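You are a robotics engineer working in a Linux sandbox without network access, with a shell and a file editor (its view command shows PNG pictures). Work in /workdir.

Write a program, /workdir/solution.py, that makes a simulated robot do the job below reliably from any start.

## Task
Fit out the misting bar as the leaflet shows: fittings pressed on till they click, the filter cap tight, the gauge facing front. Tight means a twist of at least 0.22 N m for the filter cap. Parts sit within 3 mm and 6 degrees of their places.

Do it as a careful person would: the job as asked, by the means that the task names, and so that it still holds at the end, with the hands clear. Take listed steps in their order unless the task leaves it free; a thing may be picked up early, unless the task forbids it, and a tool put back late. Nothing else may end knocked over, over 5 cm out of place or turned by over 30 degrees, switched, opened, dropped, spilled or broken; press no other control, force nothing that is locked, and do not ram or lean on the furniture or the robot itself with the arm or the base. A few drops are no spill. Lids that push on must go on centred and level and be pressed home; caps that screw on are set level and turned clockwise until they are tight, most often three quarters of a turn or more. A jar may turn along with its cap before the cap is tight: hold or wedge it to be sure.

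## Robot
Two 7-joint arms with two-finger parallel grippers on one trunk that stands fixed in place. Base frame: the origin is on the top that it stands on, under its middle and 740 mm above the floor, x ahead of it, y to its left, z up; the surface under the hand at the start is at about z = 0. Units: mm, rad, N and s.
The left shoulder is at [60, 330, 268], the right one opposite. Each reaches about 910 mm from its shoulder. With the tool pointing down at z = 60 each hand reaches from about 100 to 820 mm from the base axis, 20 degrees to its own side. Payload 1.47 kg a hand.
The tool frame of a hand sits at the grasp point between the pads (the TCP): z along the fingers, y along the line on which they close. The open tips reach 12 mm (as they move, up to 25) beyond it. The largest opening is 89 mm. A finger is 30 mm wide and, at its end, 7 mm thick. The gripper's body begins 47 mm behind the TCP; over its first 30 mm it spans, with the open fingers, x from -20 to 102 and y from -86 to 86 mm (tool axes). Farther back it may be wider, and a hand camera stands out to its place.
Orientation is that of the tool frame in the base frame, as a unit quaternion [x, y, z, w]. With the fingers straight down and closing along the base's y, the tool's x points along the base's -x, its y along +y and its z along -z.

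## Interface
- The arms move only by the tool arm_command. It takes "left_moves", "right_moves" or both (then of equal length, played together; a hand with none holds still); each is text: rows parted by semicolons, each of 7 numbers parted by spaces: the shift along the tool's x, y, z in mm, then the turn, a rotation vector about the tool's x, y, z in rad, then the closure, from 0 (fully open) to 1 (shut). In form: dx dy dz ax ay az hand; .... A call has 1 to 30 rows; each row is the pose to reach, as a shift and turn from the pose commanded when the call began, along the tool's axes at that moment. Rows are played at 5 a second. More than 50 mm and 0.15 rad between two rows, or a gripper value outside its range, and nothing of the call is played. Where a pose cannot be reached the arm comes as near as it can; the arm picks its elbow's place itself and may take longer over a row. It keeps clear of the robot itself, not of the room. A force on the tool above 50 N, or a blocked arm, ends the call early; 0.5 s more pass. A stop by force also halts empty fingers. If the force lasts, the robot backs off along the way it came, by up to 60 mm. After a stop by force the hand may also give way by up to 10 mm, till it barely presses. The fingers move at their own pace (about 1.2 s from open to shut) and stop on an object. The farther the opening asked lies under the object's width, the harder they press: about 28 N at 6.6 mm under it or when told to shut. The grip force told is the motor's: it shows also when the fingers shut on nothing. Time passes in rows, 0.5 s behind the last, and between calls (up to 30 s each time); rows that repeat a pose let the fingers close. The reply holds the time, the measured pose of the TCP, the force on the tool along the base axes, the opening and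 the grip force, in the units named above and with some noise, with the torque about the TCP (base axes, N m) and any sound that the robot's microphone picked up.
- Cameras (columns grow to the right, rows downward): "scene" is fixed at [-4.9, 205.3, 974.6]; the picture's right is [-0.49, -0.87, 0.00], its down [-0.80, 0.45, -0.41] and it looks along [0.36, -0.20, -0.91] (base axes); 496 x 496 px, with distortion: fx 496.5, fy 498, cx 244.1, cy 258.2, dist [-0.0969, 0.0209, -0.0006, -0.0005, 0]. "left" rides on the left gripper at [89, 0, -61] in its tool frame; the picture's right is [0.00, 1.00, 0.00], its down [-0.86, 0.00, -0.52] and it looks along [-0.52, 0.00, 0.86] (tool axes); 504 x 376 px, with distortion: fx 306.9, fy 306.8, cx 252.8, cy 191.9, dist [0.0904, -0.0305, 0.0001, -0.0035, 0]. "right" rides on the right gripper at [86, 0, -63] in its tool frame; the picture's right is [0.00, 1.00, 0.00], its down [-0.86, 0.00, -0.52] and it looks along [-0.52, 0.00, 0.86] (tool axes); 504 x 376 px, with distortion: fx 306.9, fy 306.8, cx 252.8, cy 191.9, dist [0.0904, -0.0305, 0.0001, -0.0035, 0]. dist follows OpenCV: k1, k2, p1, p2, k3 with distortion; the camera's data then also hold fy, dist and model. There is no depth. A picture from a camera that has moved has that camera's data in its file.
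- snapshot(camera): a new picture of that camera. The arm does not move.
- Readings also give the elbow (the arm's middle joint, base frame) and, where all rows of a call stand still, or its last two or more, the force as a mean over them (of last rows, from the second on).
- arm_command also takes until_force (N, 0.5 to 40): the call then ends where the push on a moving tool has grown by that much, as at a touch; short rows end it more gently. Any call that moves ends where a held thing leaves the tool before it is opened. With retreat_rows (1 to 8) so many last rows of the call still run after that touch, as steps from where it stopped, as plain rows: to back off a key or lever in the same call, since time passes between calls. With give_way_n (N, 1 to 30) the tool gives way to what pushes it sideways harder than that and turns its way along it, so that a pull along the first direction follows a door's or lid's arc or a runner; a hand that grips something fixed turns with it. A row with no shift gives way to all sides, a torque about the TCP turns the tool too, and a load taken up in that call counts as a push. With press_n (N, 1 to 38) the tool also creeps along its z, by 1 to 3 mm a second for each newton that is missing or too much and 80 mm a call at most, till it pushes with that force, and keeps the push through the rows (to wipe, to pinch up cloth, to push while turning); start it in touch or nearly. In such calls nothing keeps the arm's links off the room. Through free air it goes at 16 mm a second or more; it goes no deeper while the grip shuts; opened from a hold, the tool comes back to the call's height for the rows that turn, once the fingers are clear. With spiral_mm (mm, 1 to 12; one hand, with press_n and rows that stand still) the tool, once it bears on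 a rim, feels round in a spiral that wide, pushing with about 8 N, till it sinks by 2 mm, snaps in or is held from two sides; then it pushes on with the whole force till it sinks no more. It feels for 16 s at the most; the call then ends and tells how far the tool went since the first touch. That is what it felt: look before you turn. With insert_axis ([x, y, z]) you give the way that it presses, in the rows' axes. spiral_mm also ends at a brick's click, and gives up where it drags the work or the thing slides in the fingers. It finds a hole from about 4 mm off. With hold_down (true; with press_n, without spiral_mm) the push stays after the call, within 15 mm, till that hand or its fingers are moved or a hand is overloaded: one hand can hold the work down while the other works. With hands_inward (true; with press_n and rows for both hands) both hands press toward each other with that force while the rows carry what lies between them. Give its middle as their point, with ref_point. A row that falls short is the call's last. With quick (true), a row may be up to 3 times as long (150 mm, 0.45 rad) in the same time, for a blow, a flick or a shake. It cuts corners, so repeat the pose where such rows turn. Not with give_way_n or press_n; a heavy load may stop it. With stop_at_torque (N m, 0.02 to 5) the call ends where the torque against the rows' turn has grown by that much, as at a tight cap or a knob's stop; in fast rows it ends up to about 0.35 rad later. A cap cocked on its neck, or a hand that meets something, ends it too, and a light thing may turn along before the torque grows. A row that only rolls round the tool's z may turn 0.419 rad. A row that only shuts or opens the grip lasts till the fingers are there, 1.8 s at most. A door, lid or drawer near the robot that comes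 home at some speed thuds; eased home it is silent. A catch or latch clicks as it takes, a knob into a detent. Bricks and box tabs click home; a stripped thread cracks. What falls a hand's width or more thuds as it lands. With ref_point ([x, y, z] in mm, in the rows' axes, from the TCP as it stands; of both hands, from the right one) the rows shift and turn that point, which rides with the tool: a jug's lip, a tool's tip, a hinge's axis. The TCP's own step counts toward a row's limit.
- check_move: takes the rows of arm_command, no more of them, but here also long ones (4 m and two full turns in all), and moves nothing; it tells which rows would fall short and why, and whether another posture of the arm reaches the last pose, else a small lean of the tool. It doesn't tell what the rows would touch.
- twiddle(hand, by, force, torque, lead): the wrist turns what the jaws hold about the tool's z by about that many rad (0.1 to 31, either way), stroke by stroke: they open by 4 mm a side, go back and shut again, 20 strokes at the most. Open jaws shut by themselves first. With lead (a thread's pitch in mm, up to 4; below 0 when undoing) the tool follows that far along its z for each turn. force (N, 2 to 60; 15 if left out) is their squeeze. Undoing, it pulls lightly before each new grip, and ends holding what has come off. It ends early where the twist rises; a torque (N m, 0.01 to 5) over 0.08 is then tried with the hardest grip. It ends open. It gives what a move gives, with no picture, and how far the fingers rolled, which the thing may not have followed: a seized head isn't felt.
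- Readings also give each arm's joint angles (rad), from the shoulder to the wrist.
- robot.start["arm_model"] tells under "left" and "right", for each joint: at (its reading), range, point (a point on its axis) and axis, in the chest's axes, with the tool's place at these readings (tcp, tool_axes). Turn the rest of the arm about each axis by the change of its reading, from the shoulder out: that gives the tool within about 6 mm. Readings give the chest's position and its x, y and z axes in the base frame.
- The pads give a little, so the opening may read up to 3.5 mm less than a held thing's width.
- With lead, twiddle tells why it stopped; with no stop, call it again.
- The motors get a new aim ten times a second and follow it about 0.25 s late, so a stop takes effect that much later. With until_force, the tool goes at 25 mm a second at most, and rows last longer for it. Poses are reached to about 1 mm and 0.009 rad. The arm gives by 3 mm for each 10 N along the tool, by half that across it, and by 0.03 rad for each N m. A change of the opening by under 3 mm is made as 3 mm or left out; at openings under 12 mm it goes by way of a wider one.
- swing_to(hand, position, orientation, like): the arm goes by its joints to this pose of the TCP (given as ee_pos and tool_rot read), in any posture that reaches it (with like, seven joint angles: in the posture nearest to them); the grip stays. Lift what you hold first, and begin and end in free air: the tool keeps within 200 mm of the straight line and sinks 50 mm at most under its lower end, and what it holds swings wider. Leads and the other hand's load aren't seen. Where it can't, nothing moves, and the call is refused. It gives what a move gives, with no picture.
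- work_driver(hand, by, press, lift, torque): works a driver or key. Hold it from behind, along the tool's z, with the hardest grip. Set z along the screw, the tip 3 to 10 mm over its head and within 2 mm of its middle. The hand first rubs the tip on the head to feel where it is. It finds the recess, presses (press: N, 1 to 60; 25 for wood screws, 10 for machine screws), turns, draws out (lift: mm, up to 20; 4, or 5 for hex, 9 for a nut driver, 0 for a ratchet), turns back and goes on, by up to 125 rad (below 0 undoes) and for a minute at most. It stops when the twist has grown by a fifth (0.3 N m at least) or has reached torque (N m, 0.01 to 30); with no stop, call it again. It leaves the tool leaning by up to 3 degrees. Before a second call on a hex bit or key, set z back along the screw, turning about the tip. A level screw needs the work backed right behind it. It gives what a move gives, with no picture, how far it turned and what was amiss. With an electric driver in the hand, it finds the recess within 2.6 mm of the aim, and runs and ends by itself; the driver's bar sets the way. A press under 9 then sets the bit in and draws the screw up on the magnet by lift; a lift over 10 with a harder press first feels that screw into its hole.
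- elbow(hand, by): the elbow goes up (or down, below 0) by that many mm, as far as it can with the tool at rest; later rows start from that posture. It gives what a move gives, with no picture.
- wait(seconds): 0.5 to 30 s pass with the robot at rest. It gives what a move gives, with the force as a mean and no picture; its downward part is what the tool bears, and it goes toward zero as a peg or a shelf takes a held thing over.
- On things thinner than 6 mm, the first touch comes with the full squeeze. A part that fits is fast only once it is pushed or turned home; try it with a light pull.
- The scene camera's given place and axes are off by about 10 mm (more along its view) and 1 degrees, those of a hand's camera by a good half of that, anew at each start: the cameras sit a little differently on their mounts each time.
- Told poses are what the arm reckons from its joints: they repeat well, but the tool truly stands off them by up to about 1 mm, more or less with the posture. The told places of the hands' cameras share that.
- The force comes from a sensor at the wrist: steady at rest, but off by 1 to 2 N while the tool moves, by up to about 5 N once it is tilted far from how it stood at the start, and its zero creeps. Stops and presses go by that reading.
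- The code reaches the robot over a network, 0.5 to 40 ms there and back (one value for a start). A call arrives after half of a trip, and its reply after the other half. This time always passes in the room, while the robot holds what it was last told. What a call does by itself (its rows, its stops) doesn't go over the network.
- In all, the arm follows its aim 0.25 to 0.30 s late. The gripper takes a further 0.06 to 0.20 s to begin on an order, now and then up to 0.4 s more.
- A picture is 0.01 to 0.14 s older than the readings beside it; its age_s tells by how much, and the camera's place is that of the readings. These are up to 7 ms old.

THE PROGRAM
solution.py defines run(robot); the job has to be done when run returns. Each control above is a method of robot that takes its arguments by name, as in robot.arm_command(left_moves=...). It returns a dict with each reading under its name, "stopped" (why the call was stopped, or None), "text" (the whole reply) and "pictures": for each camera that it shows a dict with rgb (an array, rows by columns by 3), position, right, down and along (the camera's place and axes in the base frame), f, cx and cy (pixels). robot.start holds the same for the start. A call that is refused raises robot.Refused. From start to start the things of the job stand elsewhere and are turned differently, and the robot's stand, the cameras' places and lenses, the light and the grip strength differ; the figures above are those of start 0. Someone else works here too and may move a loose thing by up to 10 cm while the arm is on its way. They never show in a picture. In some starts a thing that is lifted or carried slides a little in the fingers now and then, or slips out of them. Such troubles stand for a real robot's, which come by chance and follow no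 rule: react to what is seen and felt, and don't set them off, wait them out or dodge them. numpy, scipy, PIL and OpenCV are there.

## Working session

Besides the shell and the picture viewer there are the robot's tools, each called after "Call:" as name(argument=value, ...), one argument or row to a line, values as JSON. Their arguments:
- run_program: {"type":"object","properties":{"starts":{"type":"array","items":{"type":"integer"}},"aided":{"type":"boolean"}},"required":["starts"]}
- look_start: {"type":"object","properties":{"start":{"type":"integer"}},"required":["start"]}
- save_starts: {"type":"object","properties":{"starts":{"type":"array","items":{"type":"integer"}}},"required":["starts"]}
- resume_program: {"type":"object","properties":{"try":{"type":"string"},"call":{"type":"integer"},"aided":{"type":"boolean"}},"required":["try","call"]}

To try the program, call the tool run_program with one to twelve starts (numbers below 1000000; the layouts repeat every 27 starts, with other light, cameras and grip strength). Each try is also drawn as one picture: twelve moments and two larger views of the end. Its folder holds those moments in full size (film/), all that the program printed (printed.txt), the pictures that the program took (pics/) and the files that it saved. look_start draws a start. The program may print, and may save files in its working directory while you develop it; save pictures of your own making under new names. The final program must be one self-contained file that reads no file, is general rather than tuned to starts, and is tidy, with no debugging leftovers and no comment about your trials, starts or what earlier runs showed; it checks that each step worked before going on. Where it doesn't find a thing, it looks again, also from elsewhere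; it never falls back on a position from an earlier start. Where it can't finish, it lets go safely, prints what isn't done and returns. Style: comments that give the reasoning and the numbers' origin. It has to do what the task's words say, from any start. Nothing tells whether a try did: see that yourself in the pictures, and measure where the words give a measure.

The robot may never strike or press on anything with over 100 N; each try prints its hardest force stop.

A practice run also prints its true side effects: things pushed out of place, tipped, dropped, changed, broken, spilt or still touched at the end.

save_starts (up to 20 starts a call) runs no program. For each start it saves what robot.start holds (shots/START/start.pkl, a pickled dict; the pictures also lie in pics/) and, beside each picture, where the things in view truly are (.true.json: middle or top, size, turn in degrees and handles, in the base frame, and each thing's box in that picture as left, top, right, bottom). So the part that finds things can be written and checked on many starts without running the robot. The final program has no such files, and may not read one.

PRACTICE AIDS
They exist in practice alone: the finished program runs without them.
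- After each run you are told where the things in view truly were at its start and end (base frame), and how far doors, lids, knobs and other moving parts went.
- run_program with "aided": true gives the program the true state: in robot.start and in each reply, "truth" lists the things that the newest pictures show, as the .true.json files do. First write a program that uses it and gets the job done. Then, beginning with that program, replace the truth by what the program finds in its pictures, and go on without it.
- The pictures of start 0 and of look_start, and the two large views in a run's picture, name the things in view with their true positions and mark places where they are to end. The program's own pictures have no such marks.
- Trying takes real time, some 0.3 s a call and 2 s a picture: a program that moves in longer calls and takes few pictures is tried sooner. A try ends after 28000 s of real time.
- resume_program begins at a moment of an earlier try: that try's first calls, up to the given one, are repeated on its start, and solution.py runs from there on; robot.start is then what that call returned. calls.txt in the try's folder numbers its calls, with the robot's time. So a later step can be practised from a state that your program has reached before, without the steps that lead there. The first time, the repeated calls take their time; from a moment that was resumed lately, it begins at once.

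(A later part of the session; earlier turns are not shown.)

```bash
cd /workdir && wc -l src/*.py && cat tools/build.sh && cat tools/par.sh
```

```text
   133 src/a_geometry.py
   239 src/b_kit.py
   479 src/c_vision.py
   237 src/d_space.py
   236 src/e_hand.py
   196 src/f_bench.py
   166 src/g_plan.py
   461 src/h_job.py
  2147 total
#!/bin/bash
cd /workdir
if [ "$1" = final ]; then cat src/[a-z]_*.py > solution.py; else shift; cat src/[a-z]_*.py "$@" tools/hook.py > solution.py; fi
python3 -m py_compile solution.py && wc -l solution.py
#!/bin/bash
export OMP_NUM_THREADS=1 OPENBLAS_NUM_THREADS=1
f=$1; shift
python3 $f 0 "$@" > /tmp/o0 2>&1 & python3 $f 1 "$@" > /tmp/o1 2>&1; wait; cat /tmp/o0 /tmp/o1
```

```bash
cd /workdir && cat src/a_geometry.py src/b_kit.py
```

```text
import copy
from collections import namedtuple

import cv2
import numpy as np
from scipy import ndimage
from scipy.optimize import least_squares
from scipy.spatial.transform import Rotation

# --------------------------------------------------------------------------------------
# Geometry. A pose is a 4 x 4 matrix; every helper also takes stacks of them.
# --------------------------------------------------------------------------------------

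X, Y, UP = np.eye(3)
DEG = np.pi / 180


class Setback(Exception):
    """A step did not go as planned; the caller looks again and tries anew."""


class Lost(Setback):
    """A thing can't be found anywhere."""


class Moved(Setback):
    """Things are no longer where they were seen."""

    def __init__(self, things):
        super().__init__("no longer in place: " + ", ".join(thing.name for thing in things))
        self.things = things


def length(v):
    return np.linalg.norm(v, axis=-1)


def unit(v):
    return np.asarray(v, float) / np.maximum(length(v), 1e-9)[..., None]


def dot(a, b):
    return (a * b).sum(-1)


def angle(a, b):
    return np.arccos(np.clip(dot(unit(a), unit(b)), -1, 1))


def swivel(a, b):
    """The rotation vector of the shortest turn from one direction to another."""
    return unit(np.cross(a, b)) * angle(a, b)[..., None]


def pose(place=(0, 0, 0), axes=np.eye(3)):
    place, axes = np.asarray(place, float), np.asarray(axes, float)
    result = np.zeros(np.broadcast_shapes(place.shape[:-1], axes.shape[:-2]) + (4, 4))
    result[..., :3, :3], result[..., :3, 3], result[..., 3, 3] = axes, place, 1
    return result


def turn(axis, by):
    """The pose that turns about a unit axis through the origin (Rodrigues' formula)."""
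    cross = np.cross(np.eye(3), axis)
    by = np.asarray(by, float)[..., None, None]
    return pose(axes=np.eye(3) + np.sin(by) * cross + (1 - np.cos(by)) * cross @ cross)


def twist(step):
    """The pose of a shift (first three numbers) and a rotation vector (last three)."""
    step = np.asarray(step, float)
    return pose(step[..., :3], Rotation.from_rotvec(step[..., 3:].reshape(-1, 3)).as_matrix().reshape(*step.shape[:-1], 3, 3))


def about(pivot, step):
    """The same with the turn about a pivot."""
    return pose(pivot) @ twist(step) @ pose(np.negative(pivot))


def step_of(frame):
    """The inverse of twist()."""
    return np.concatenate([frame[..., :3, 3], Rotation.from_matrix(frame[..., :3, :3]).as_rotvec()], -1)


def inverse(frame):
    axes = np.swapaxes(frame[..., :3, :3], -1, -2)
    return pose(-(axes @ frame[..., :3, 3:])[..., 0], axes)


def carry(frame, points):
    """Points given in a frame, as seen from outside it."""
    points = np.asarray(points, float)
    if points.ndim == 1:
        return frame[..., :3, :3] @ points + frame[..., :3, 3]
    return points @ np.swapaxes(frame[..., :3, :3], -1, -2) + frame[..., None, :3, 3]


def raised(frame, height):
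    return pose(np.multiply.outer(height, UP)) @ frame


def heading(direction):
    return np.arctan2(direction[..., 1], direction[..., 0])


def grid(*ranges):
    """Every combination of the values, one column for each range."""
    return [g.ravel() for g in np.meshgrid(*[np.asarray(r) for r in ranges], indexing="ij")]


def circle(count):
    return np.arange(count) * 2 * np.pi / count


def box_distance(points, low, high):
    """Distance from points to a box along the axes; below zero inside it."""
    out = np.maximum(low - points, points - high)
    return length(np.maximum(out, 0)) + np.minimum(out.max(-1), 0)


def box_corners(low, high):
    return np.column_stack(grid(*zip(low, high))).astype(float)


FINGERS_DOWN = pose(axes=np.diag([-1, 1, -1]))


def leaning_tools(yaws, leans, toward):
    """Tool orientations: fingers down, turned by a yaw, then leant toward a heading."""
    yaw, lean, way = grid(yaws, leans, toward)
    keep = (lean > 0) | (way == way[0])
    yaw, lean, way = yaw[keep], lean[keep], way[keep]
    return turn(UP, way) @ turn(Y, lean) @ turn(UP, yaw - way) @ FINGERS_DOWN


# --------------------------------------------------------------------------------------
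# The things of the job, built from convex pieces. Sizes are the kit's, in mm, measured in
# calibrated pictures. A part's z runs from its foot (the end that goes on) to its top.
# --------------------------------------------------------------------------------------

COLOURS = ["red", "yellow", "green", "blue", "white", "brass", "metal", "steel", "black", "wood", "rack", "table", "none"]
RANDOM = np.random.default_rng(0)
SIDES = 24  # a round piece's facets: they stray from the circle by under 1 % of its radius


class Piece:
    """A convex solid between two polygons, with points along its edges."""

    def __init__(self, colour, lower, upper, spacing):
        self.colour, count = colour, len(lower)
        self.corners = np.vstack([lower, upper])
        self.middle = self.corners.mean(0)
        after = np.roll(np.arange(count), -1)
        end = np.cross(lower[1] - lower[0], lower[2] - lower[1])
        normals = unit(np.vstack([np.cross(lower[after] - lower, upper - lower), end, end]))
        anchors = np.vstack([lower, lower[0], upper[0]])
        normals *= np.sign(dot(normals, anchors - self.middle))[:, None]
        self.planes = np.column_stack([normals, -dot(normals, anchors)])
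        self.volume = cv2.contourArea(np.float32((lower - lower[0]) @ np.linalg.svd(end[None])[2][1:].T)) * length(upper.mean(0) - lower.mean(0))
        side = np.arange(count)
        start, stop = np.vstack([lower, upper, lower]), np.vstack([lower[after], upper[after], upper])
        faces = np.column_stack([np.tile(side, 3), np.r_[[count] * count, [count + 1] * count, (side - 1) % count]])
        shares = np.maximum(1, np.round(length(stop - start) / spacing)).astype(int)
        edge = np.repeat(np.arange(len(shares)), shares)
        along = np.concatenate([(np.arange(n) + 0.5) / n for n in shares])
        self.points = start[edge] + (stop - start)[edge] * along[:, None]
        self.tangents, self.normals = unit(stop - start)[edge], normals[faces[edge]]


def drum(colour, z0, z1, r0, r1=None, frame=pose(), sides=SIDES):
    ring = np.column_stack([np.sin(circle(sides)), np.cos(circle(sides)), np.zeros(sides)])
    ends = [carry(frame, ring * r + UP * z) for z, r in ((z0, r0), (z1, r1 or r0))]
    return Piece(colour, *ends, spacing=2.0)


def block(colour, low, high, frame=pose()):
    corners = carry(frame, box_corners(low, high))
    return Piece(colour, corners[[0, 4, 6, 2]], corners[[1, 5, 7, 3]], spacing=8.0)


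class Shape:
    """Pieces for the cameras; balls (x, y, z, radius) and slabs for keeping clear."""

    def __init__(self, pieces, balls=(), slabs=()):
        self.pieces, self.slabs = list(pieces), list(slabs)
        self.balls = np.reshape(balls, (-1, 4))
        self.colours = np.array([p.colour for p in pieces])
        self.owner = np.concatenate([[k] * len(p.points) for k, p in enumerate(pieces)])
        self.points, self.tangents, self.normals = (
            np.concatenate([getattr(p, name) for p in pieces]) for name in ("points", "tangents", "normals"))
        self.planes = np.array([np.resize(p.planes, (SIDES + 2, 4)) for p in pieces])
        self.middles = np.array([p.middle for p in pieces])
        self.radii = np.array([length(p.corners - p.middle).max() for p in pieces])
        self.corners = np.vstack([p.corners for p in pieces])
        self.middle = (self.corners.min(0) + self.corners.max(0)) / 2

    def depth(self, points):
        """For each point and piece, how far inside the piece it lies (below zero: outside)."""
        return -(self.planes[..., :3] @ points.T + self.planes[..., 3:]).max(1).T

    def spots(self, count):
        """Random points inside the coloured pieces, and as many in a shell round them."""
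        coloured = [p for p in self.pieces if p.colour not in ("none", "steel") and p.volume > 30]
        shares = np.sqrt([p.volume for p in coloured])
        inside, shell = [], []
        for piece, share in zip(coloured, np.ceil(count * shares / shares.sum()).astype(int)):
            ends = RANDOM.choice(piece.points, (2, 8 * share))
            points = ends[0] + (ends[1] - ends[0]) * RANDOM.uniform(0.1, 0.3, (8 * share, 1))
            inside += [(*p, COLOURS.index(piece.colour)) for p in points[:share]]
            out = unit(ends[0] - piece.middle)
            points = ends[0] + out * max(6, 0.1 * length(piece.corners - piece.middle).max())
            shell += [(*p, COLOURS.index(piece.colour)) for p in points[self.depth(points).max(1) < -3][:share]]
        return np.array(inside), np.array(shell)


def rod(start, stop, radius):
    """Balls in a row, close enough to stand for a rod."""
    count = 2 + int(length(np.subtract(stop, start)) / max(0.8 * radius, 4))
    return [(*p, radius) for p in np.linspace(start, stop, count)]


def hoop(frame, radius, thickness):
    """Balls round the rim of a disc and one in its middle."""
    ring = np.column_stack([np.sin(circle(12)), np.cos(circle(12)), np.zeros(12)]) * (radius - thickness)
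    return [(*p, thickness) for p in carry(frame, np.vstack([ring, [0, 0, 0]]))]


def slab(colour, low, high, frame=pose()):
    """A block that is kept clear of as a whole and, with balls of no size, by its edges."""
    piece = block(colour, low, high, frame)
    upper = piece.points[carry(inverse(frame), piece.points)[:, 2] > high[2] - 0.01]
    return piece, [(*p, 0) for p in upper], (frame, np.array(low, float), np.array(high, float))


def turned(profile):
    """A lathe-turned part from its sections (colour, from z, to z, radius[, upper radius])."""
    balls = []
    for _, z0, z1, *radii in profile:
        r = max(radii)
        if z1 - z0 < 1:
            continue
        if r > 11:
            balls += [b for z in np.linspace(min(z0 + 4, z1 - 4), z1 - 4, 1 + int((z1 - z0) / 10)) for b in hoop(pose(UP * z), r + 0.5, 5)]
        else:
            inset = min(0.5 * r, (z1 - z0) / 2)
            balls += rod(UP * (z0 + inset), UP * (z1 - inset), r + 0.3)
    return Shape([drum(*section) for section in profile], balls)


RISERS = {"green": 126, "yellow": 101, "red": 76}


def riser_profile(colour, tall):
    return [(colour, 0, 16, 5.7), (colour, 16, 20, 10.3), (colour, 20, tall - 24, 6.4),
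            ("black", tall - 24, tall - 11, 8.3), ("black", tall - 11, tall, 4.3)]


def nozzle_profile(colour):
    # The hexagon at the foot counts as round, midway between its flats and its corners.
    return [(colour, 0, 11.5, 8.9), (colour, 11.5, 17, 8.5), (colour, 17, 20.5, 8.5, 3), ("none", 20.5, 26, 1.3),
            (colour, 26, 30, 2, 8.5), (colour, 30, 32, 8.5)]


STOPPER = [("white", 0, 16, 5.7), ("white", 16, 21, 10.3), ("white", 21, 37, 7.5)]
SCREEN = [("black", -0.05, 0.5, 8), ("blue", 0, 6, 12), ("steel", 6, 44, 11.5), ("blue", 44, 50, 12), ("black", 49.5, 50.05, 8)]
CAP = [("blue", 0, 23.5, 24.2), ("blue", 23.5, 26, 24.2, 22)]
COUPLING = [("brass", 0, 22, 13.2), ("brass", 22, 34, 9.9), ("brass", 34, 54, 6.5, 5.5)]
GAUGE_STEM = [("brass", 0, 16, 5.7), ("brass", 16, 20, 8.5), ("brass", 20, 30, 6)]
DIAL = pose(UP * 51) @ turn(X, 90 * DEG)  # its z looks out of the face, along the gauge's -y


def gauge_shape():
    stem = turned(GAUGE_STEM)
    dial = [drum(*section, 21, frame=DIAL) for section in (("metal", -10, -9), ("steel", -9, 9), ("metal", 9, 10))]
    balls = [b for z in (-5.5, 5.5) for b in hoop(DIAL @ pose(UP * z), 21.5, 5.5)]
    return Shape(stem.pieces + dial, [*stem.balls, *balls])


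def tap_shape():
    # Six lobes, two of them along y, as in the leaflet's view from above.
    return Shape([drum("red", 0, 13, 17, sides=6), drum("red", 13, 16, 17, 14.5, sides=6)], hoop(pose(UP * 8), 17.5, 8.5))


# The stand's frame: the middle of its plate, x toward the bend, the front toward -y.
ROW = 36.0
RING_TOP = 52.3
RINGS = {"white": -120.0, "green": -50.0, "yellow": 20.0, "red": 90.0}
INLET, TAP_STEM, HOUSING, GAUGE_SOCKET = -120.0, -55.0, 25.0, 100.0


def stand_shape():
    plate, balls, plate_slab = slab("none", (-150, -65, 0), (150, 65, 4))
    posts = [(x, ROW, section) for colour, x in RINGS.items() for section in (
        ("none", 12, 44, 12), (colour, 44, RING_TOP, 12.85), ("black", RING_TOP - 0.3, RING_TOP + 0.02, 7.6))]
    posts += [(INLET, -ROW, ("none", 12, 44, 12)), (INLET, -ROW, ("brass", 44, 62, 6.9)),
              (TAP_STEM, -ROW, ("none", 12, 46, 14)), (TAP_STEM, -ROW, ("brass", 46, 57.5, 3.6)),
              (HOUSING, -ROW, ("none", 12, 74, 18.5)), (GAUGE_SOCKET, -ROW, ("none", 12, RING_TOP, 13))]
    pieces = [plate]
    for x, y, section in posts:
        pieces.append(drum(*section, frame=pose((x, y, 0))))
        balls += [(x + u, y + v, z, r) for u, v, z, r in turned([section]).balls]
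    for start, stop in (((-120, ROW), (135, ROW)), ((-120, -ROW), (135, -ROW)), ((135, -ROW), (135, ROW))):
        run = np.subtract(stop, start)
        pieces.append(drum("none", 0, length(run), 10, frame=pose((*start, 22)) @ turn(UP, heading(run)) @ turn(Y, 90 * DEG)))
        balls += rod((*start, 22), (*stop, 22), 14)  # the pipe with its clips
    return Shape(pieces, balls, [plate_slab])


BOARD_TOP, RACK_TOP, RACK_LENGTHS = 8.5, 26.3, (160, 130)


def board_shape(rack_length):
    """A board with the rack along its +x side."""
    parts = [slab("wood", (-120, -100, 0), (120, 100, BOARD_TOP)), slab("rack", (66, -rack_length / 2, BOARD_TOP), (94, rack_length / 2, RACK_TOP))]
    return Shape([p[0] for p in parts], parts[0][1] + parts[1][1], [p[2] for p in parts])


def leaflet_shape():
    """A tent of card: the origin in the middle of its front edge, leaning back toward +x."""
    gable = np.array([(0., 0, 0), (193, 0, 0), (172, 0, 265)])
    _, balls, behind_sheet = slab("none", (0, -210, -170), (316, 210, 0), turn(Y, -57 * DEG))
    return Shape([Piece("metal", gable - 210 * Y, gable + 210 * Y, spacing=8.0)], balls, [behind_sheet])


class Thing:
    """A shape and where it stands, once that is known. A search for it starts from its
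    `marks`: patches of some colour and width at some height over the table."""

    flat, squat, spigot = True, False, 0.0

    def __init__(self, name, shape, marks, yaws=circle(12)):
        self.name, self.shape, self.marks, self.yaws, self.pose = name, shape, marks, yaws, None
        self.whereabouts = None  # where to look first when its pose is unknown
        self.inside, self.shell = shape.spots(60) if marks else (None, None)

    @property
    def middle(self):
        return carry(self.pose, self.shape.middle)


class Part(Thing):
    """A loose part. It may lie, lean or stand, on the table, on a board or in a rack."""

    flat = False

    def __init__(self, name, shape, colour, width, heights=(13, 30), more=()):
        super().__init__(name, shape, [(colour, width, height) for height in heights] + list(more))
        self.spigot = 16.0 if name in ("gauge", "stopper") or "riser" in name else 0.0
        # The turns about its axis that leave it looking the same, and those at which the pads
        # may close on it: the gauge has its faces and its rim.
        turns = {"gauge": circle(2), "tap": circle(6)}.get(name, circle(24))
        self.rolls = [0, np.pi / 2] if name == "gauge" else [0]
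        self.twins = turn(UP, turns)
        if name == "screen":  # its two ends are alike
            self.twins = np.concatenate([self.twins, about(shape.middle, np.r_[0, 0, 0, np.pi * X]) @ self.twins])
        self.squat = name in ("cap", "tap")  # these lie on their foot
        self.mounted = None  # its pose on the stand, once it is there
        self.holds = []


def make_things():
    stand = Thing("stand", stand_shape(), [("green", 22, 50)])
    boards = [Thing("board", board_shape(rack_length), [("wood", 150, 5)]) for rack_length in RACK_LENGTHS]
    leaflet = Thing("leaflet", leaflet_shape(), [("metal", 200, 60)], np.linspace(-0.5, 0.5, 7))  # it faces its reader
    parts = [Part(f"{c} riser", turned(riser_profile(c, tall)), c, 16, (15, 50)) for c, tall in RISERS.items()]
    parts += [Part("cap", turned(CAP), "blue", 45, (30,)), Part("tap", tap_shape(), "red", 30, (15,)),
              Part("coupling", turned(COUPLING), "brass", 24, (17,)),
              Part("gauge", gauge_shape(), "brass", 14, (15, 33), [("metal", 30, 62)]),
              Part("screen", turned(SCREEN), "blue", 16, (16, 50, 58))]
    parts += [Part(f"{c} nozzle", turned(nozzle_profile(c)), c, 18, (14,)) for c in RISERS]
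    parts += [Part("stopper", turned(STOPPER), "white", 18, (15,))]
    return stand, boards, leaflet, parts
```

```bash
cd /workdir && cat src/c_vision.py
```

```text
# --------------------------------------------------------------------------------------
# Seeing. Pictures become maps of how well each pixel fits each colour of the kit; a thing
# is located by laying its outline on the edges of these maps in several pictures at once.
# --------------------------------------------------------------------------------------


def ramp(value, zero, one):
    return np.clip((value - zero) / (one - zero), 0, 1)


TABLE_TINT = np.array([-0.18, 0.16])  # the table's log ratios of red and blue to green, in white light


def colour_maps(rgb, casts):
    """Membership from 0 to 1 in each colour. Log ratios to green don't change with shade;
    the ramps lie in the gaps between the materials' measured ratios. `casts` gathers the
    camera's colour cast, picture by picture, as read from the table."""
    level = np.log(cv2.GaussianBlur(rgb.astype(np.float32), (0, 0), 0.6) + 8)
    u, v = level[..., 0] - level[..., 1], level[..., 2] - level[..., 1]
    bluish = (v - u > 0.22) & (v - u < 0.55)
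    if bluish.mean() > 0.15:
        casts.append([np.median(u[bluish]), np.median(v[bluish])] - TABLE_TINT)
    cast = np.float32(np.median(casts, 0) if casts else (0, 0))
    u, v, light = u - cast[0], v - cast[1], level.max(-1)
    light = light - np.median(light)
    gold, redness, blueness = -u - v, u + 0.5 * v, v + 0.4 * u
    grey = ramp(np.hypot(u - 0.035, v + 0.055), 0.19, 0.12)  # warmed by light from the boards
    warm = ramp(u, -0.15, 0) * ramp(redness, 0.35, 0.2)
    maps = {
        "red": ramp(redness, 0.22, 0.42),
        "yellow": warm * ramp(gold, 0.35, 0.7),
        "brass": warm * ramp(gold, 0.17, 0.29) * ramp(gold, 1.0, 0.7),
        "green": ramp(gold, 0.25, 0.55) * ramp(u, 0, -0.2),
        "blue": ramp(blueness, 0.15, 0.27) * ramp(u, 0.2, 0.05),
        "white": grey * ramp(light, -0.3, 0.1),
        "metal": grey,
        "steel": grey,
        "black": ramp(light, -0.45, -0.85) * ramp(np.hypot(u, v), 0.45, 0.25),
        "wood": warm * ramp(v, -0.1, -0.18) * ramp(gold, 0.35, 0.22) * ramp(u - 0.2 * light, 0.3, 0.2),
        "rack": warm * ramp(u - 0.2 * light, 0.17, 0.27) * ramp(gold, 0.28, 0.18),
        "table": ramp(v - u, 0.08, 0.2) * ramp(blueness, 0.27, 0.15),
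        "none": np.zeros_like(u),
    }
    return np.uint8(np.stack([maps[c] for c in COLOURS]) * 255)


def sample(image, pixels):
    """Bilinear look-up at pixels (rows, columns, 2); zero outside the picture."""
    return cv2.remap(image, pixels.astype(np.float32), None, cv2.INTER_LINEAR).astype(np.float32)


class View:
    """A picture of a hand's camera."""

    def __init__(self, picture, hand):
        self.hand, self.tool, self.gap, self.told = hand, hand.pose, hand.gap, told_camera(picture)
        self.rgb = np.ascontiguousarray(picture["rgb"])
        self.maps = colour_maps(self.rgb, hand.casts)
        self.focal = np.array([picture["f"], picture.get("fy", picture["f"])])
        self.centre = np.array([picture["cx"], picture["cy"]])
        self.lens = np.asarray(picture.get("dist", np.zeros(5)), float)
        self.mask_fingers()
        self.past_fingers = self.open.copy()
        for piece in hand.part.shape.pieces if hand.part else ():
            self.cover(self.open, carry(self.tool @ hand.grasp, piece.corners), 0)

    @property
    def camera(self):
        return self.told @ self.hand.correction

    @property
    def eye(self):
        return self.camera[:3, 3]

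    def project(self, points):
        local = carry(inverse(self.camera), points)
        # Points far outside the field of view are held at its rim, where the lens model still holds.
        flat = np.clip(local[..., :2] / np.maximum(local[..., 2:], 1e-3), -1.3, 1.3)
        x, y = flat[..., 0], flat[..., 1]
        k1, k2, p1, p2, k3 = self.lens
        square = x * x + y * y
        radial = 1 + square * (k1 + square * (k2 + square * k3))
        bent = np.stack([x * radial + 2 * p1 * x * y + p2 * (square + 2 * x * x),
                         y * radial + 2 * p2 * x * y + p1 * (square + 2 * y * y)], -1)
        return bent * self.focal + self.centre

    def cover(self, image, corners, value):
        """Paints the outline of a convex solid."""
        if carry(inverse(self.camera), corners)[:, 2].min() > 5:
            cv2.fillConvexPoly(image, cv2.convexHull(np.int32(np.round(self.project(corners)))), value)

    def mask_fingers(self):
        """`open` marks the pixels that the fingers don't hide; more is left out while the
        camera's place on the hand is still uncertain."""
        self.open = np.zeros(self.rgb.shape[:2], np.uint8)
        self.open[2:-2, 2:-2] = 255
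        slack = 0.0 if self.hand.calibrated else 9.0
        for corners in finger_corners(self.gap)[[0, 1, 2, 4, 5, 6]]:
            self.cover(self.open, carry(self.tool, corners + slack * np.sign(corners - corners.mean(0))), 0)

    def without(self, others):
        """This view, less the pixels that things other than the boards account for."""
        view = copy.copy(self)
        view.open = self.open.copy()
        for other in others:
            for piece in other.shape.pieces if other.name != "board" else ():
                self.cover(view.open, carry(other.pose, piece.corners), 0)
        return view

    def of_load(self, others):
        """This view in the tool's frame, for the part that is held. Whatever else has that
        part's colour is left out, since it may show right behind it."""
        view, alike = copy.copy(self), set(self.hand.part.shape.colours) - {"black", "none"}
        view.open = self.past_fingers.copy()
        for other in others:
            for piece in (piece for piece in other.shape.pieces if piece.colour in alike):
                self.cover(view.open, carry(other.pose, piece.corners + 2 * unit(piece.corners - piece.middle)), 0)
        view.told = inverse(self.tool) @ self.told
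        return view

    def colour_at(self, colours, pixels):
        """Membership of each pixel (nearest look-up) in its colour, and whether it is in view."""
        rows, columns = self.open.shape
        u = np.clip(pixels[..., 0] + 0.5, 0, columns - 1).astype(int)
        v = np.clip(pixels[..., 1] + 0.5, 0, rows - 1).astype(int)
        return self.maps[colours, v, u] / 255, self.open[v, u] > 0


def struck(shape, eye, points, reach, colours=None):
    """Whether the line from the eye through each point, `reach` times as long, meets a piece
    (of the point's colour, if colours are given). All in the shape's frame."""
    rays = (points - eye) * reach
    towards = shape.middles - eye
    along = np.clip(rays @ towards.T / dot(rays, rays)[:, None], 0, 1)
    near = dot(towards, towards) - 2 * along * (rays @ towards.T) + along ** 2 * dot(rays, rays)[:, None] < shape.radii ** 2
    ray, piece = np.nonzero(near if colours is None else near & (colours[:, None] == shape.colours))
    height = (shape.planes[..., :3] @ eye + shape.planes[..., 3])[piece]
    rate = (shape.planes[piece, :, :3] @ rays[ray, :, None])[..., 0]
    share = -height / np.where(np.abs(rate) < 1e-9, 1e-9, rate)
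    enter = np.where(rate < -1e-9, share, 0).max(1, initial=0)
    leave = np.where(rate >= -1e-9, share, 1).min(1, initial=1)
    result = np.zeros(len(points), bool)
    result[ray[enter < leave]] = True
    return result


class Outline:
    """The points of a shape's outline that a view shows, with the way out of it at each."""

    def __init__(self, view, shape, frame, others=()):
        self.view = view
        eye = carry(inverse(frame), view.eye)
        sight = shape.points - eye
        facing = dot(shape.normals, sight[:, None])
        colours = shape.colours[shape.owner]
        rim = np.flatnonzero((facing[:, 0] * facing[:, 1] < 0) & (colours != "none"))
        points, colours = shape.points[rim], colours[rim]
        out = unit(np.cross(shape.tangents[rim], sight[rim]))
        out *= np.sign(dot(out, shape.normals[rim].sum(1)))[:, None]
        # A point counts if nothing hides it, and if no piece of its own colour lies beside it.
        lifted = points + 0.1 * out - 0.4 * unit(sight[rim])
        beside = points + out * length(sight[rim])[:, None] * 1.5 / view.focal[0]
        shown = ~struck(shape, eye, lifted, 1) & ~struck(shape, eye, beside, 2, colours)
        self.whole = shown.sum()
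        for other in others:
            into = inverse(other.pose)
            shown &= ~struck(other.shape, carry(into, view.eye), carry(into @ frame, lifted), 0.99)
        shown &= view.colour_at(0, view.project(carry(frame, points)))[1]
        self.points, self.out = points[shown], out[shown]
        self.colours = np.array([COLOURS.index(c) for c in colours[shown]], int)
        self.pieces = shape.owner[rim][shown]

    def match(self, frame, reach):
        """Searches `reach` pixels in and out for the edge at which each point's colour ends.
        Returns the points, their pixels per mm of motion, the edges' offsets and their clarity."""
        view = self.view
        points, out = carry(frame, self.points), self.out @ frame[:3, :3].T
        pixels = view.project(points)
        way = view.project(points + 0.1 * out) - pixels
        offsets = np.arange(-reach - 2, reach + 2.1, 0.5)
        line = pixels[:, None] + unit(way)[:, None] * offsets[:, None]
        member = np.zeros(line.shape[:2], np.float32)
        for colour in np.unique(self.colours):
            member[self.colours == colour] = sample(view.maps[colour], line[self.colours == colour]) / 255
        rgb, in_view = sample(view.rgb, line), sample(view.open, line) > 250
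        # The colour must end within 2 px of the edge; the picture's own slope then places it finely.
        ending = np.maximum(member[:, :-8] - member[:, 8:], 0) * (in_view[:, :-8] & in_view[:, 8:])
        slope = length(rgb[:, 6:-2] - rgb[:, 2:-6])
        offsets = offsets[4:-4]
        rating = ending * np.sqrt(slope) * np.exp(-0.5 * (offsets / reach) ** 2)
        best, row = rating.argmax(1), np.arange(len(points))
        near = np.abs(offsets - offsets[best, None]) <= 1.5
        peak = np.maximum(slope - 0.7 * (slope * near).max(1, keepdims=True), 0) * near + 1e-6 * near
        clarity = ending[row, best] * ramp(slope[row, best], 4, 14)
        return points, out * 10 * length(way)[:, None], peak @ offsets / peak.sum(1), clarity


FREE = np.array([8, 8, 8, 0.4, 0.4, 0.4])  # how far a first guess may be off: mm and rad, along the base axes
STANDING = np.array([8, 8, 0.5, 1e-3, 1e-3, 0.4])  # the same for a part that stands upright
FLAT = np.array([15, 15, 1e-3, 1e-6, 1e-6, 0.1])  # and for a large thing that stands flat on the table


def outlines(views, shape, frame, others=()):
    found = [Outline(view, shape, frame, others) for view in views]
    return [o for o in found if len(o.points) >= 6]


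def edge_equations(outline, frame, reach, pivot):
    """The weighted rows that tie a small motion about the pivot to the edges found."""
    points, rate, offset, clarity = outline.match(frame, reach)
    weight = np.sqrt(clarity / (1 + (offset / (0.35 * reach)) ** 2))
    # The errors of one picture go together, so its points count as 30 at the most.
    weight *= np.sqrt(min(1, 30 / len(points))) / 0.4
    return np.hstack([rate, np.cross(points - pivot, rate)]) * weight[:, None], offset * weight


def fit(views, shape, frame, spread=FREE, others=(), reaches=(6, 4, 3, 2)):
    """Moves a shape till its outline lies on the edges (Gauss-Newton). `spread` tells how
    far it is likely to be from the pose given."""
    moved = np.zeros(6)
    for reach in reaches:
        seen = outlines(views, shape, frame, others)
        for _ in range(2 if seen else 0):
            pivot = carry(frame, shape.middle)
            rows, offsets = (np.concatenate(part) for part in zip(*(edge_equations(o, frame, reach, pivot) for o in seen)))
            rows = rows * spread
            step = np.linalg.solve(rows.T @ rows + np.eye(6), rows.T @ offsets - moved)
            moved += step
            frame = about(pivot, spread * step) @ frame
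    return frame


def agreement(views, shape, frame, others=()):
    """The share of a shape's visible outline that lies on an edge of the right colour, and
    how many whole outlines the pictures show between them."""
    shares, weights = [], []
    for outline in outlines(views, shape, frame, others):
        _, _, offset, clarity = outline.match(frame, 3)
        # Bare steel often mirrors what lies beside it, so a missing edge there says little.
        trust = np.where(outline.colours == COLOURS.index("steel"), 0.3, 1)
        shares.append(np.average(np.sqrt(clarity) * np.exp(-0.5 * (offset / 1.2) ** 2), weights=trust))
        weights.append(len(offset) / outline.whole)
    # A quarter of a picture of no agreement is counted in, so that a glimpse proves little.
    return np.dot(shares, weights) / (sum(weights) + 0.25), sum(weights)


MOUNT = np.array([8, 8, 8, 0.012, 0.012, 0.012])  # how far a camera may sit off its told place, by the task's figures


def reconcile(hand, sightings, thing):
    """A first guess at a camera's true place, from the poses that single pictures give a thing."""
    first = sightings[0][1]
    pixels = np.array([view.project(carry(frame, thing.shape.middles)) for view, frame in sightings])

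    def misfit(moved):
        hand.correction, thing.pose = twist(moved[:6] * MOUNT), first @ twist(moved[6:] * FLAT)
        seen = np.array([view.project(carry(thing.pose, thing.shape.middles)) for view, _ in sightings])
        return np.r_[(seen - pixels).ravel() / 5, moved]

    misfit(least_squares(misfit, np.zeros(12), loss="soft_l1").x)


def calibrate(hand, views, things, reaches=(8, 5, 3, 2, 2)):
    """Finds the camera's true place on its hand together with the poses of flat-standing
    things: only the right place makes pictures from different sides agree."""
    size = 6 * len(things)
    spread = np.r_[np.tile(FLAT, len(things)), MOUNT]
    moved = np.r_[np.zeros(size), step_of(hand.correction)] / spread
    for reach in reaches:
        seen = [(k, o) for k, t in enumerate(things) for o in outlines(views, t.shape, t.pose)]
        for _ in range(3):
            normal, right = np.eye(size + 6), -moved
            for k, outline in seen:
                thing, view = things[k], outline.view
                rows, offsets = edge_equations(outline, thing.pose, reach, thing.middle)
                full = np.zeros((len(rows), size + 6))
                full[:, 6 * k:6 * k + 6] = rows
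                if view.hand is hand:
                    about_eye = np.hstack([rows[:, :3], rows[:, 3:] + np.cross(thing.middle - view.eye, rows[:, :3])])
                    full[:, size:] = -about_eye @ np.kron(np.eye(2), view.camera[:3, :3])
                full *= spread
                normal, right = normal + full.T @ full, right + full.T @ offsets
            step = np.linalg.solve(normal, right)
            moved, step = moved + step, (step * spread).reshape(-1, 6)
            for thing, own in zip(things, step):
                thing.pose = about(thing.middle, own) @ thing.pose
            hand.correction = hand.correction @ twist(step[-1])


def patches(views, mark, space, low, high):
    """The three most telling free places where the pictures agree on a patch of colour."""
    colour, width, height = mark
    xs, ys = (np.arange(low[k], high[k], width / 5) for k in (0, 1))
    points = np.stack(np.meshgrid(xs, ys, [height], indexing="ij"), -1)[:, :, 0]
    total, seen = 0, 0.5
    for view in views:
        member, shown = view.colour_at(COLOURS.index(colour), view.project(points))
        total, seen = total + member * shown, seen + shown
    share = total / seen
    # A patch of the right width stands out from its surroundings; a wide area does not.
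    rating = cv2.GaussianBlur(share, (0, 0), 1.5) - 0.8 * cv2.GaussianBlur(share, (0, 0), 6)
    peaks = (rating == cv2.dilate(rating, np.ones((9, 9)))) & (rating > 0.07) & (seen > 1)
    places = points[peaks][np.argsort(-rating[peaks])]
    return places[(space.round_points(places) > 0) & ~space.covered(places)][:3]


def colour_score(views, thing, frames):
    """How well each pose puts the thing's inside on its colours and its shell off them."""
    means = []
    for spots in (thing.inside, thing.shell):
        points, total, seen = carry(frames, spots[:, :3]), 0, 0.3
        for view in views:
            member, shown = view.colour_at(spots[:, 3].astype(int), view.project(points))
            total, seen = total + member * shown, seen + shown
        counted = (frames[..., 2:3, 2] < 0.96) | (spots[:, 2] > thing.spigot - 1)  # an upright spigot is hidden
        means.append(dot(total / seen, counted) / counted.sum(-1))
    return means[0] - 0.5 * means[1]


def hovering(part, frames, space):
    """How far each pose floats over what lies under it. Upright on a rack, a spigot is in a hole."""
    points = carry(frames, part.shape.corners[::2])
    height = (points[..., 2] - space.ground(points)).min(-1)
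    racked = (frames[..., 2, 2] > 0.96) & (space.ground(frames[..., :3, 3]) == RACK_TOP)
    return height + part.spigot * racked


def buried(thing, frame, others):
    """Whether a thing in this pose would reach well into another, as the leaflet's drawings would."""
    points = carry(frame, thing.shape.corners[::3] * 0.8 + thing.shape.middle * 0.2)
    return any(np.mean(o.shape.depth(carry(inverse(o.pose), points)).max(1) > 0.5) > 0.15
               for o in others if thing.flat or o.name != "board")


def apart(thing, frame, other):
    """How far the ends of a thing's axis (of a flat thing: its corners) lie apart in two poses."""
    marks = thing.shape.corners if thing.flat else thing.shape.middle * [[0], [2]]
    return length(carry(frame, marks) - carry(other, marks)).max()


def rough_poses(views, thing, mark, place, space):
    """Climbs toward the best colour score from many orientations at a patch, each by 30
    random steps at a time. Returns every climber's score and pose."""
    frames = turn(UP, thing.yaws)
    if not thing.flat:
        frames = np.concatenate([frames @ turn(X, 90 * DEG), turn(UP, np.arange(7) * np.pi / 7), frames[:1] @ turn(Y, np.pi)])
    spots = thing.inside[thing.inside[:, 3] == COLOURS.index(mark[0]), :3]
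    frames = pose((place - carry(frames, RANDOM.choice(spots, 30))) * [1, 1, 0], frames[:, None, :3, :3])
    size = length(thing.shape.corners - thing.shape.middle).max()
    stir = max(mark[1], 18) * np.r_[0.15, 0.15, 0, np.array([not thing.flat, not thing.flat, 1]) * 0.15 / size]
    for scale in (1, 1, 0.7, 0.5, 0.3, 0):
        frames = frames.reshape(-1, 4, 4)
        if not thing.flat:
            frames = raised(frames, -hovering(thing, frames, space))
        scores = colour_score(views, thing, frames).reshape(-1, 30)
        best = frames[30 * np.arange(len(scores)) + scores.argmax(1)]
        steps = RANDOM.normal(size=(len(best), 30, 6)) * stir * scale * (np.arange(30) > 0)[:, None]
        frames = about(carry(best, thing.shape.middle)[:, None], steps) @ best[:, None]
    return list(zip(scores.max(1), best))


def facing_views(views, place, count):
    """The pictures that show a place largest."""
    showing = [v for v in views if v.colour_at(0, v.project(place[None]))[1][0]]
    return sorted(showing, key=lambda v: length(v.eye - place))[:count]


def merit(views, thing, frame, others):
    """How sure it is that a thing stands in a pose: by its edges, its colours and its footing."""
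    score = (agreement(views, thing.shape, frame, others)[0] + colour_score(views, thing, frame)) / 2
    if not thing.flat:
        space = Space(others)
        score -= 0.03 * max(abs(hovering(thing, frame, space)) - 3, 0) + space.covered(carry(frame, thing.shape.middle[None]))[0]
    # Seen from above, a part looks much the same on its head, but seldom stands so.
    return score - buried(thing, frame, others) - (frame[2, 2] < -0.5) * (0.3 if thing.squat else 0.06)


def laid_down(part, frame, space):
    """A lying part rests where its middle is lowest, which tells its tilt better than
    pictures from above do. None if it finds no such rest nearby, as when it is propped up."""
    tilts = np.linspace(-7, 7, 29) * DEG
    frames = about(carry(frame, part.shape.middle), np.outer(tilts, np.r_[0, 0, 0, unit(np.cross(UP, frame[:3, 2]))])) @ frame
    points = carry(frames, part.shape.points)
    gaps = (points[..., 2] - space.ground(points)).min(-1)
    k = gaps.argmax()
    return raised(frames[k], -gaps[k]) if 0 < k < len(tilts) - 1 and abs(gaps[k]) < 2.5 else None


def settle(views, thing, frame, others, stages=4):
    """Refines a rough pose; returns it with its merit."""
    spread, reaches = (FLAT, (12, 8, 5, 3)) if thing.flat else (FREE, (6, 4, 3, 2))
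    frame = fit(views, thing.shape, frame, spread, others, reaches[:stages])
    if not thing.flat and abs(frame[2, 2]) > 0.8:
        # A part that is nearly upright stands quite upright, unless an edge props it up.
        middle = carry(frame, thing.shape.middle)
        upright = about(middle, np.r_[0, 0, 0, swivel(frame[:3, 2], UP * frame[2, 2])]) @ frame
        rise = -hovering(thing, upright, Space(others))
        if rise < 3.5:
            frame = fit(views, thing.shape, raised(upright, rise), STANDING, others, reaches[stages - 2:stages])
    elif not thing.flat and stages == 4:
        resting = laid_down(thing, frame, Space(others))
        if resting is not None:
            frame = fit(views, thing.shape, resting, STANDING * [1, 1, 0.2, 1, 1, 1], others, reaches[2:])
    return frame, merit(views, thing, frame, others)


def search(views, thing, others, low=(80, -650), high=(640, 780)):
    """The best pose for a thing within an area, and its merit."""
    others = [t for t in others if t.pose is not None and t is not thing]
    views = [view.without(others) for view in views]
    space = Space(others)
    rough = []
    for mark in thing.marks:
        for place in patches(views, mark, space, low, high):
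            near = views if thing.flat else facing_views(views, place, 6)
            rough += [(score, frame, near) for score, frame in rough_poses(near, thing, mark, place, space)
                      if not buried(thing, frame, others)]
    # Colours tell the place well but the orientation poorly: the edges decide among the best.
    distinct = []
    for score, frame, near in sorted(rough, key=lambda r: -r[0]):
        if len(distinct) < 12 and all(apart(thing, frame, other) > 8 for other, _ in distinct):
            distinct.append((frame, near))
    tried = sorted(((*settle(near, thing, frame, others, 2), near) for frame, near in distinct), key=lambda t: -t[1])
    return max((settle(near, thing, frame, others) for frame, _, near in tried[:3]), key=lambda f: f[1], default=(None, 0))


def find_slide(views, part, grasp):
    """Where a held part is in the tool's frame, if the pictures clearly show it to have left
    its grasp; else None. It can only have slid or swivelled along the pads."""

    def rated(start, shift, tilt):
        found = fit(views, part.shape, start, np.array([shift, 0.3, shift, 0.005, tilt, 0.005]))
        return found, agreement(views, part.shape, found)[0]

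    x, z, tilt = grid(np.arange(-12, 13, 3), np.arange(-12, 13, 3), np.arange(-40, 41, 10) * DEG)
    starts = about((0, 0, 18), np.column_stack([x, 0 * x, z, 0 * x, tilt, 0 * x])) @ grasp
    starts = [grasp, *starts[np.argsort(-colour_score(views, part, starts))[:5]]]
    slid, score = max((rated(start, 4, 0.15) for start in starts), key=lambda r: r[1])
    return slid if score > max(rated(grasp, 0.3, 0.005)[1] + 0.1, 0.35) else None


def choose_rack(views, board):
    """Gives a board the rack, long or short, that the pictures show on it."""
    shapes = [board_shape(rack_length) for rack_length in RACK_LENGTHS]
    fits = [(shape, fit(views, shape, board.pose @ turn(UP, half), FLAT, (), (8, 5, 3))) for shape in shapes for half in (0, np.pi)]
    board.shape, board.pose = max(fits, key=lambda found: agreement(views, *found)[0])


def needle_contrast(view, face):
    """How much darker than its flanks the line is on which a dial's needle rests: from the
    hub down to the left. `face` has its origin in the middle of that side of the gauge."""
    along, aside, right, up = np.meshgrid(np.arange(0, 13), [0, -5, 5], np.arange(-2, 2.1, 0.5), np.arange(-2, 2.1), indexing="ij")
    points = np.stack([right + (aside - along) * 0.707, up - (aside + along) * 0.707, 0 * up], -1)
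    pixels = view.project(carry(face, points.reshape(-1, 3))).reshape(13 * 3, -1, 2)
    level = np.log(sample(view.rgb, pixels)[..., 1] + 8).reshape(13, 3, -1)
    return np.max(np.median(level[:, 1:].min(1) - level[:, 0], 0))


def find_clutter(views, known):
    """Whatever else is large and stands on the table, as balls: a block of 16 mm cells from
    which every cell is carved away through which a picture shows the table."""
    cells = np.stack(np.meshgrid(np.arange(70, 660, 16), np.arange(-800, 800, 16), np.arange(8, 280, 16), indexing="ij"), -1)
    points = cells.reshape(-1, 3)
    seen, bare = np.zeros((2, len(points)))
    for view in views:
        member, shown = view.colour_at(COLOURS.index("table"), view.project(points))
        seen, bare = seen + shown, bare + member * shown
    solid = ((seen >= 2) & (bare < 0.8)).reshape(cells.shape[:3])
    feet = cells[:, :, 0].reshape(-1, 3)
    clear_of_known = Space(known, floor=-np.inf).round_points(feet) > 25
    # Loose parts are under 64 mm wide and so don't count.
    solid[..., 0] = ndimage.binary_opening(solid[..., 0] & clear_of_known.reshape(solid.shape[:2]), np.ones((4, 4)))
    solid = np.logical_and.accumulate(solid, axis=2)
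    skin = solid & ~ndimage.binary_erosion(solid)
    clutter = Thing("clutter", Shape([drum("none", -2, -1, 1)], np.insert(cells[skin], 3, 13, axis=1)), [])
    clutter.pose = pose()
    return clutter
```

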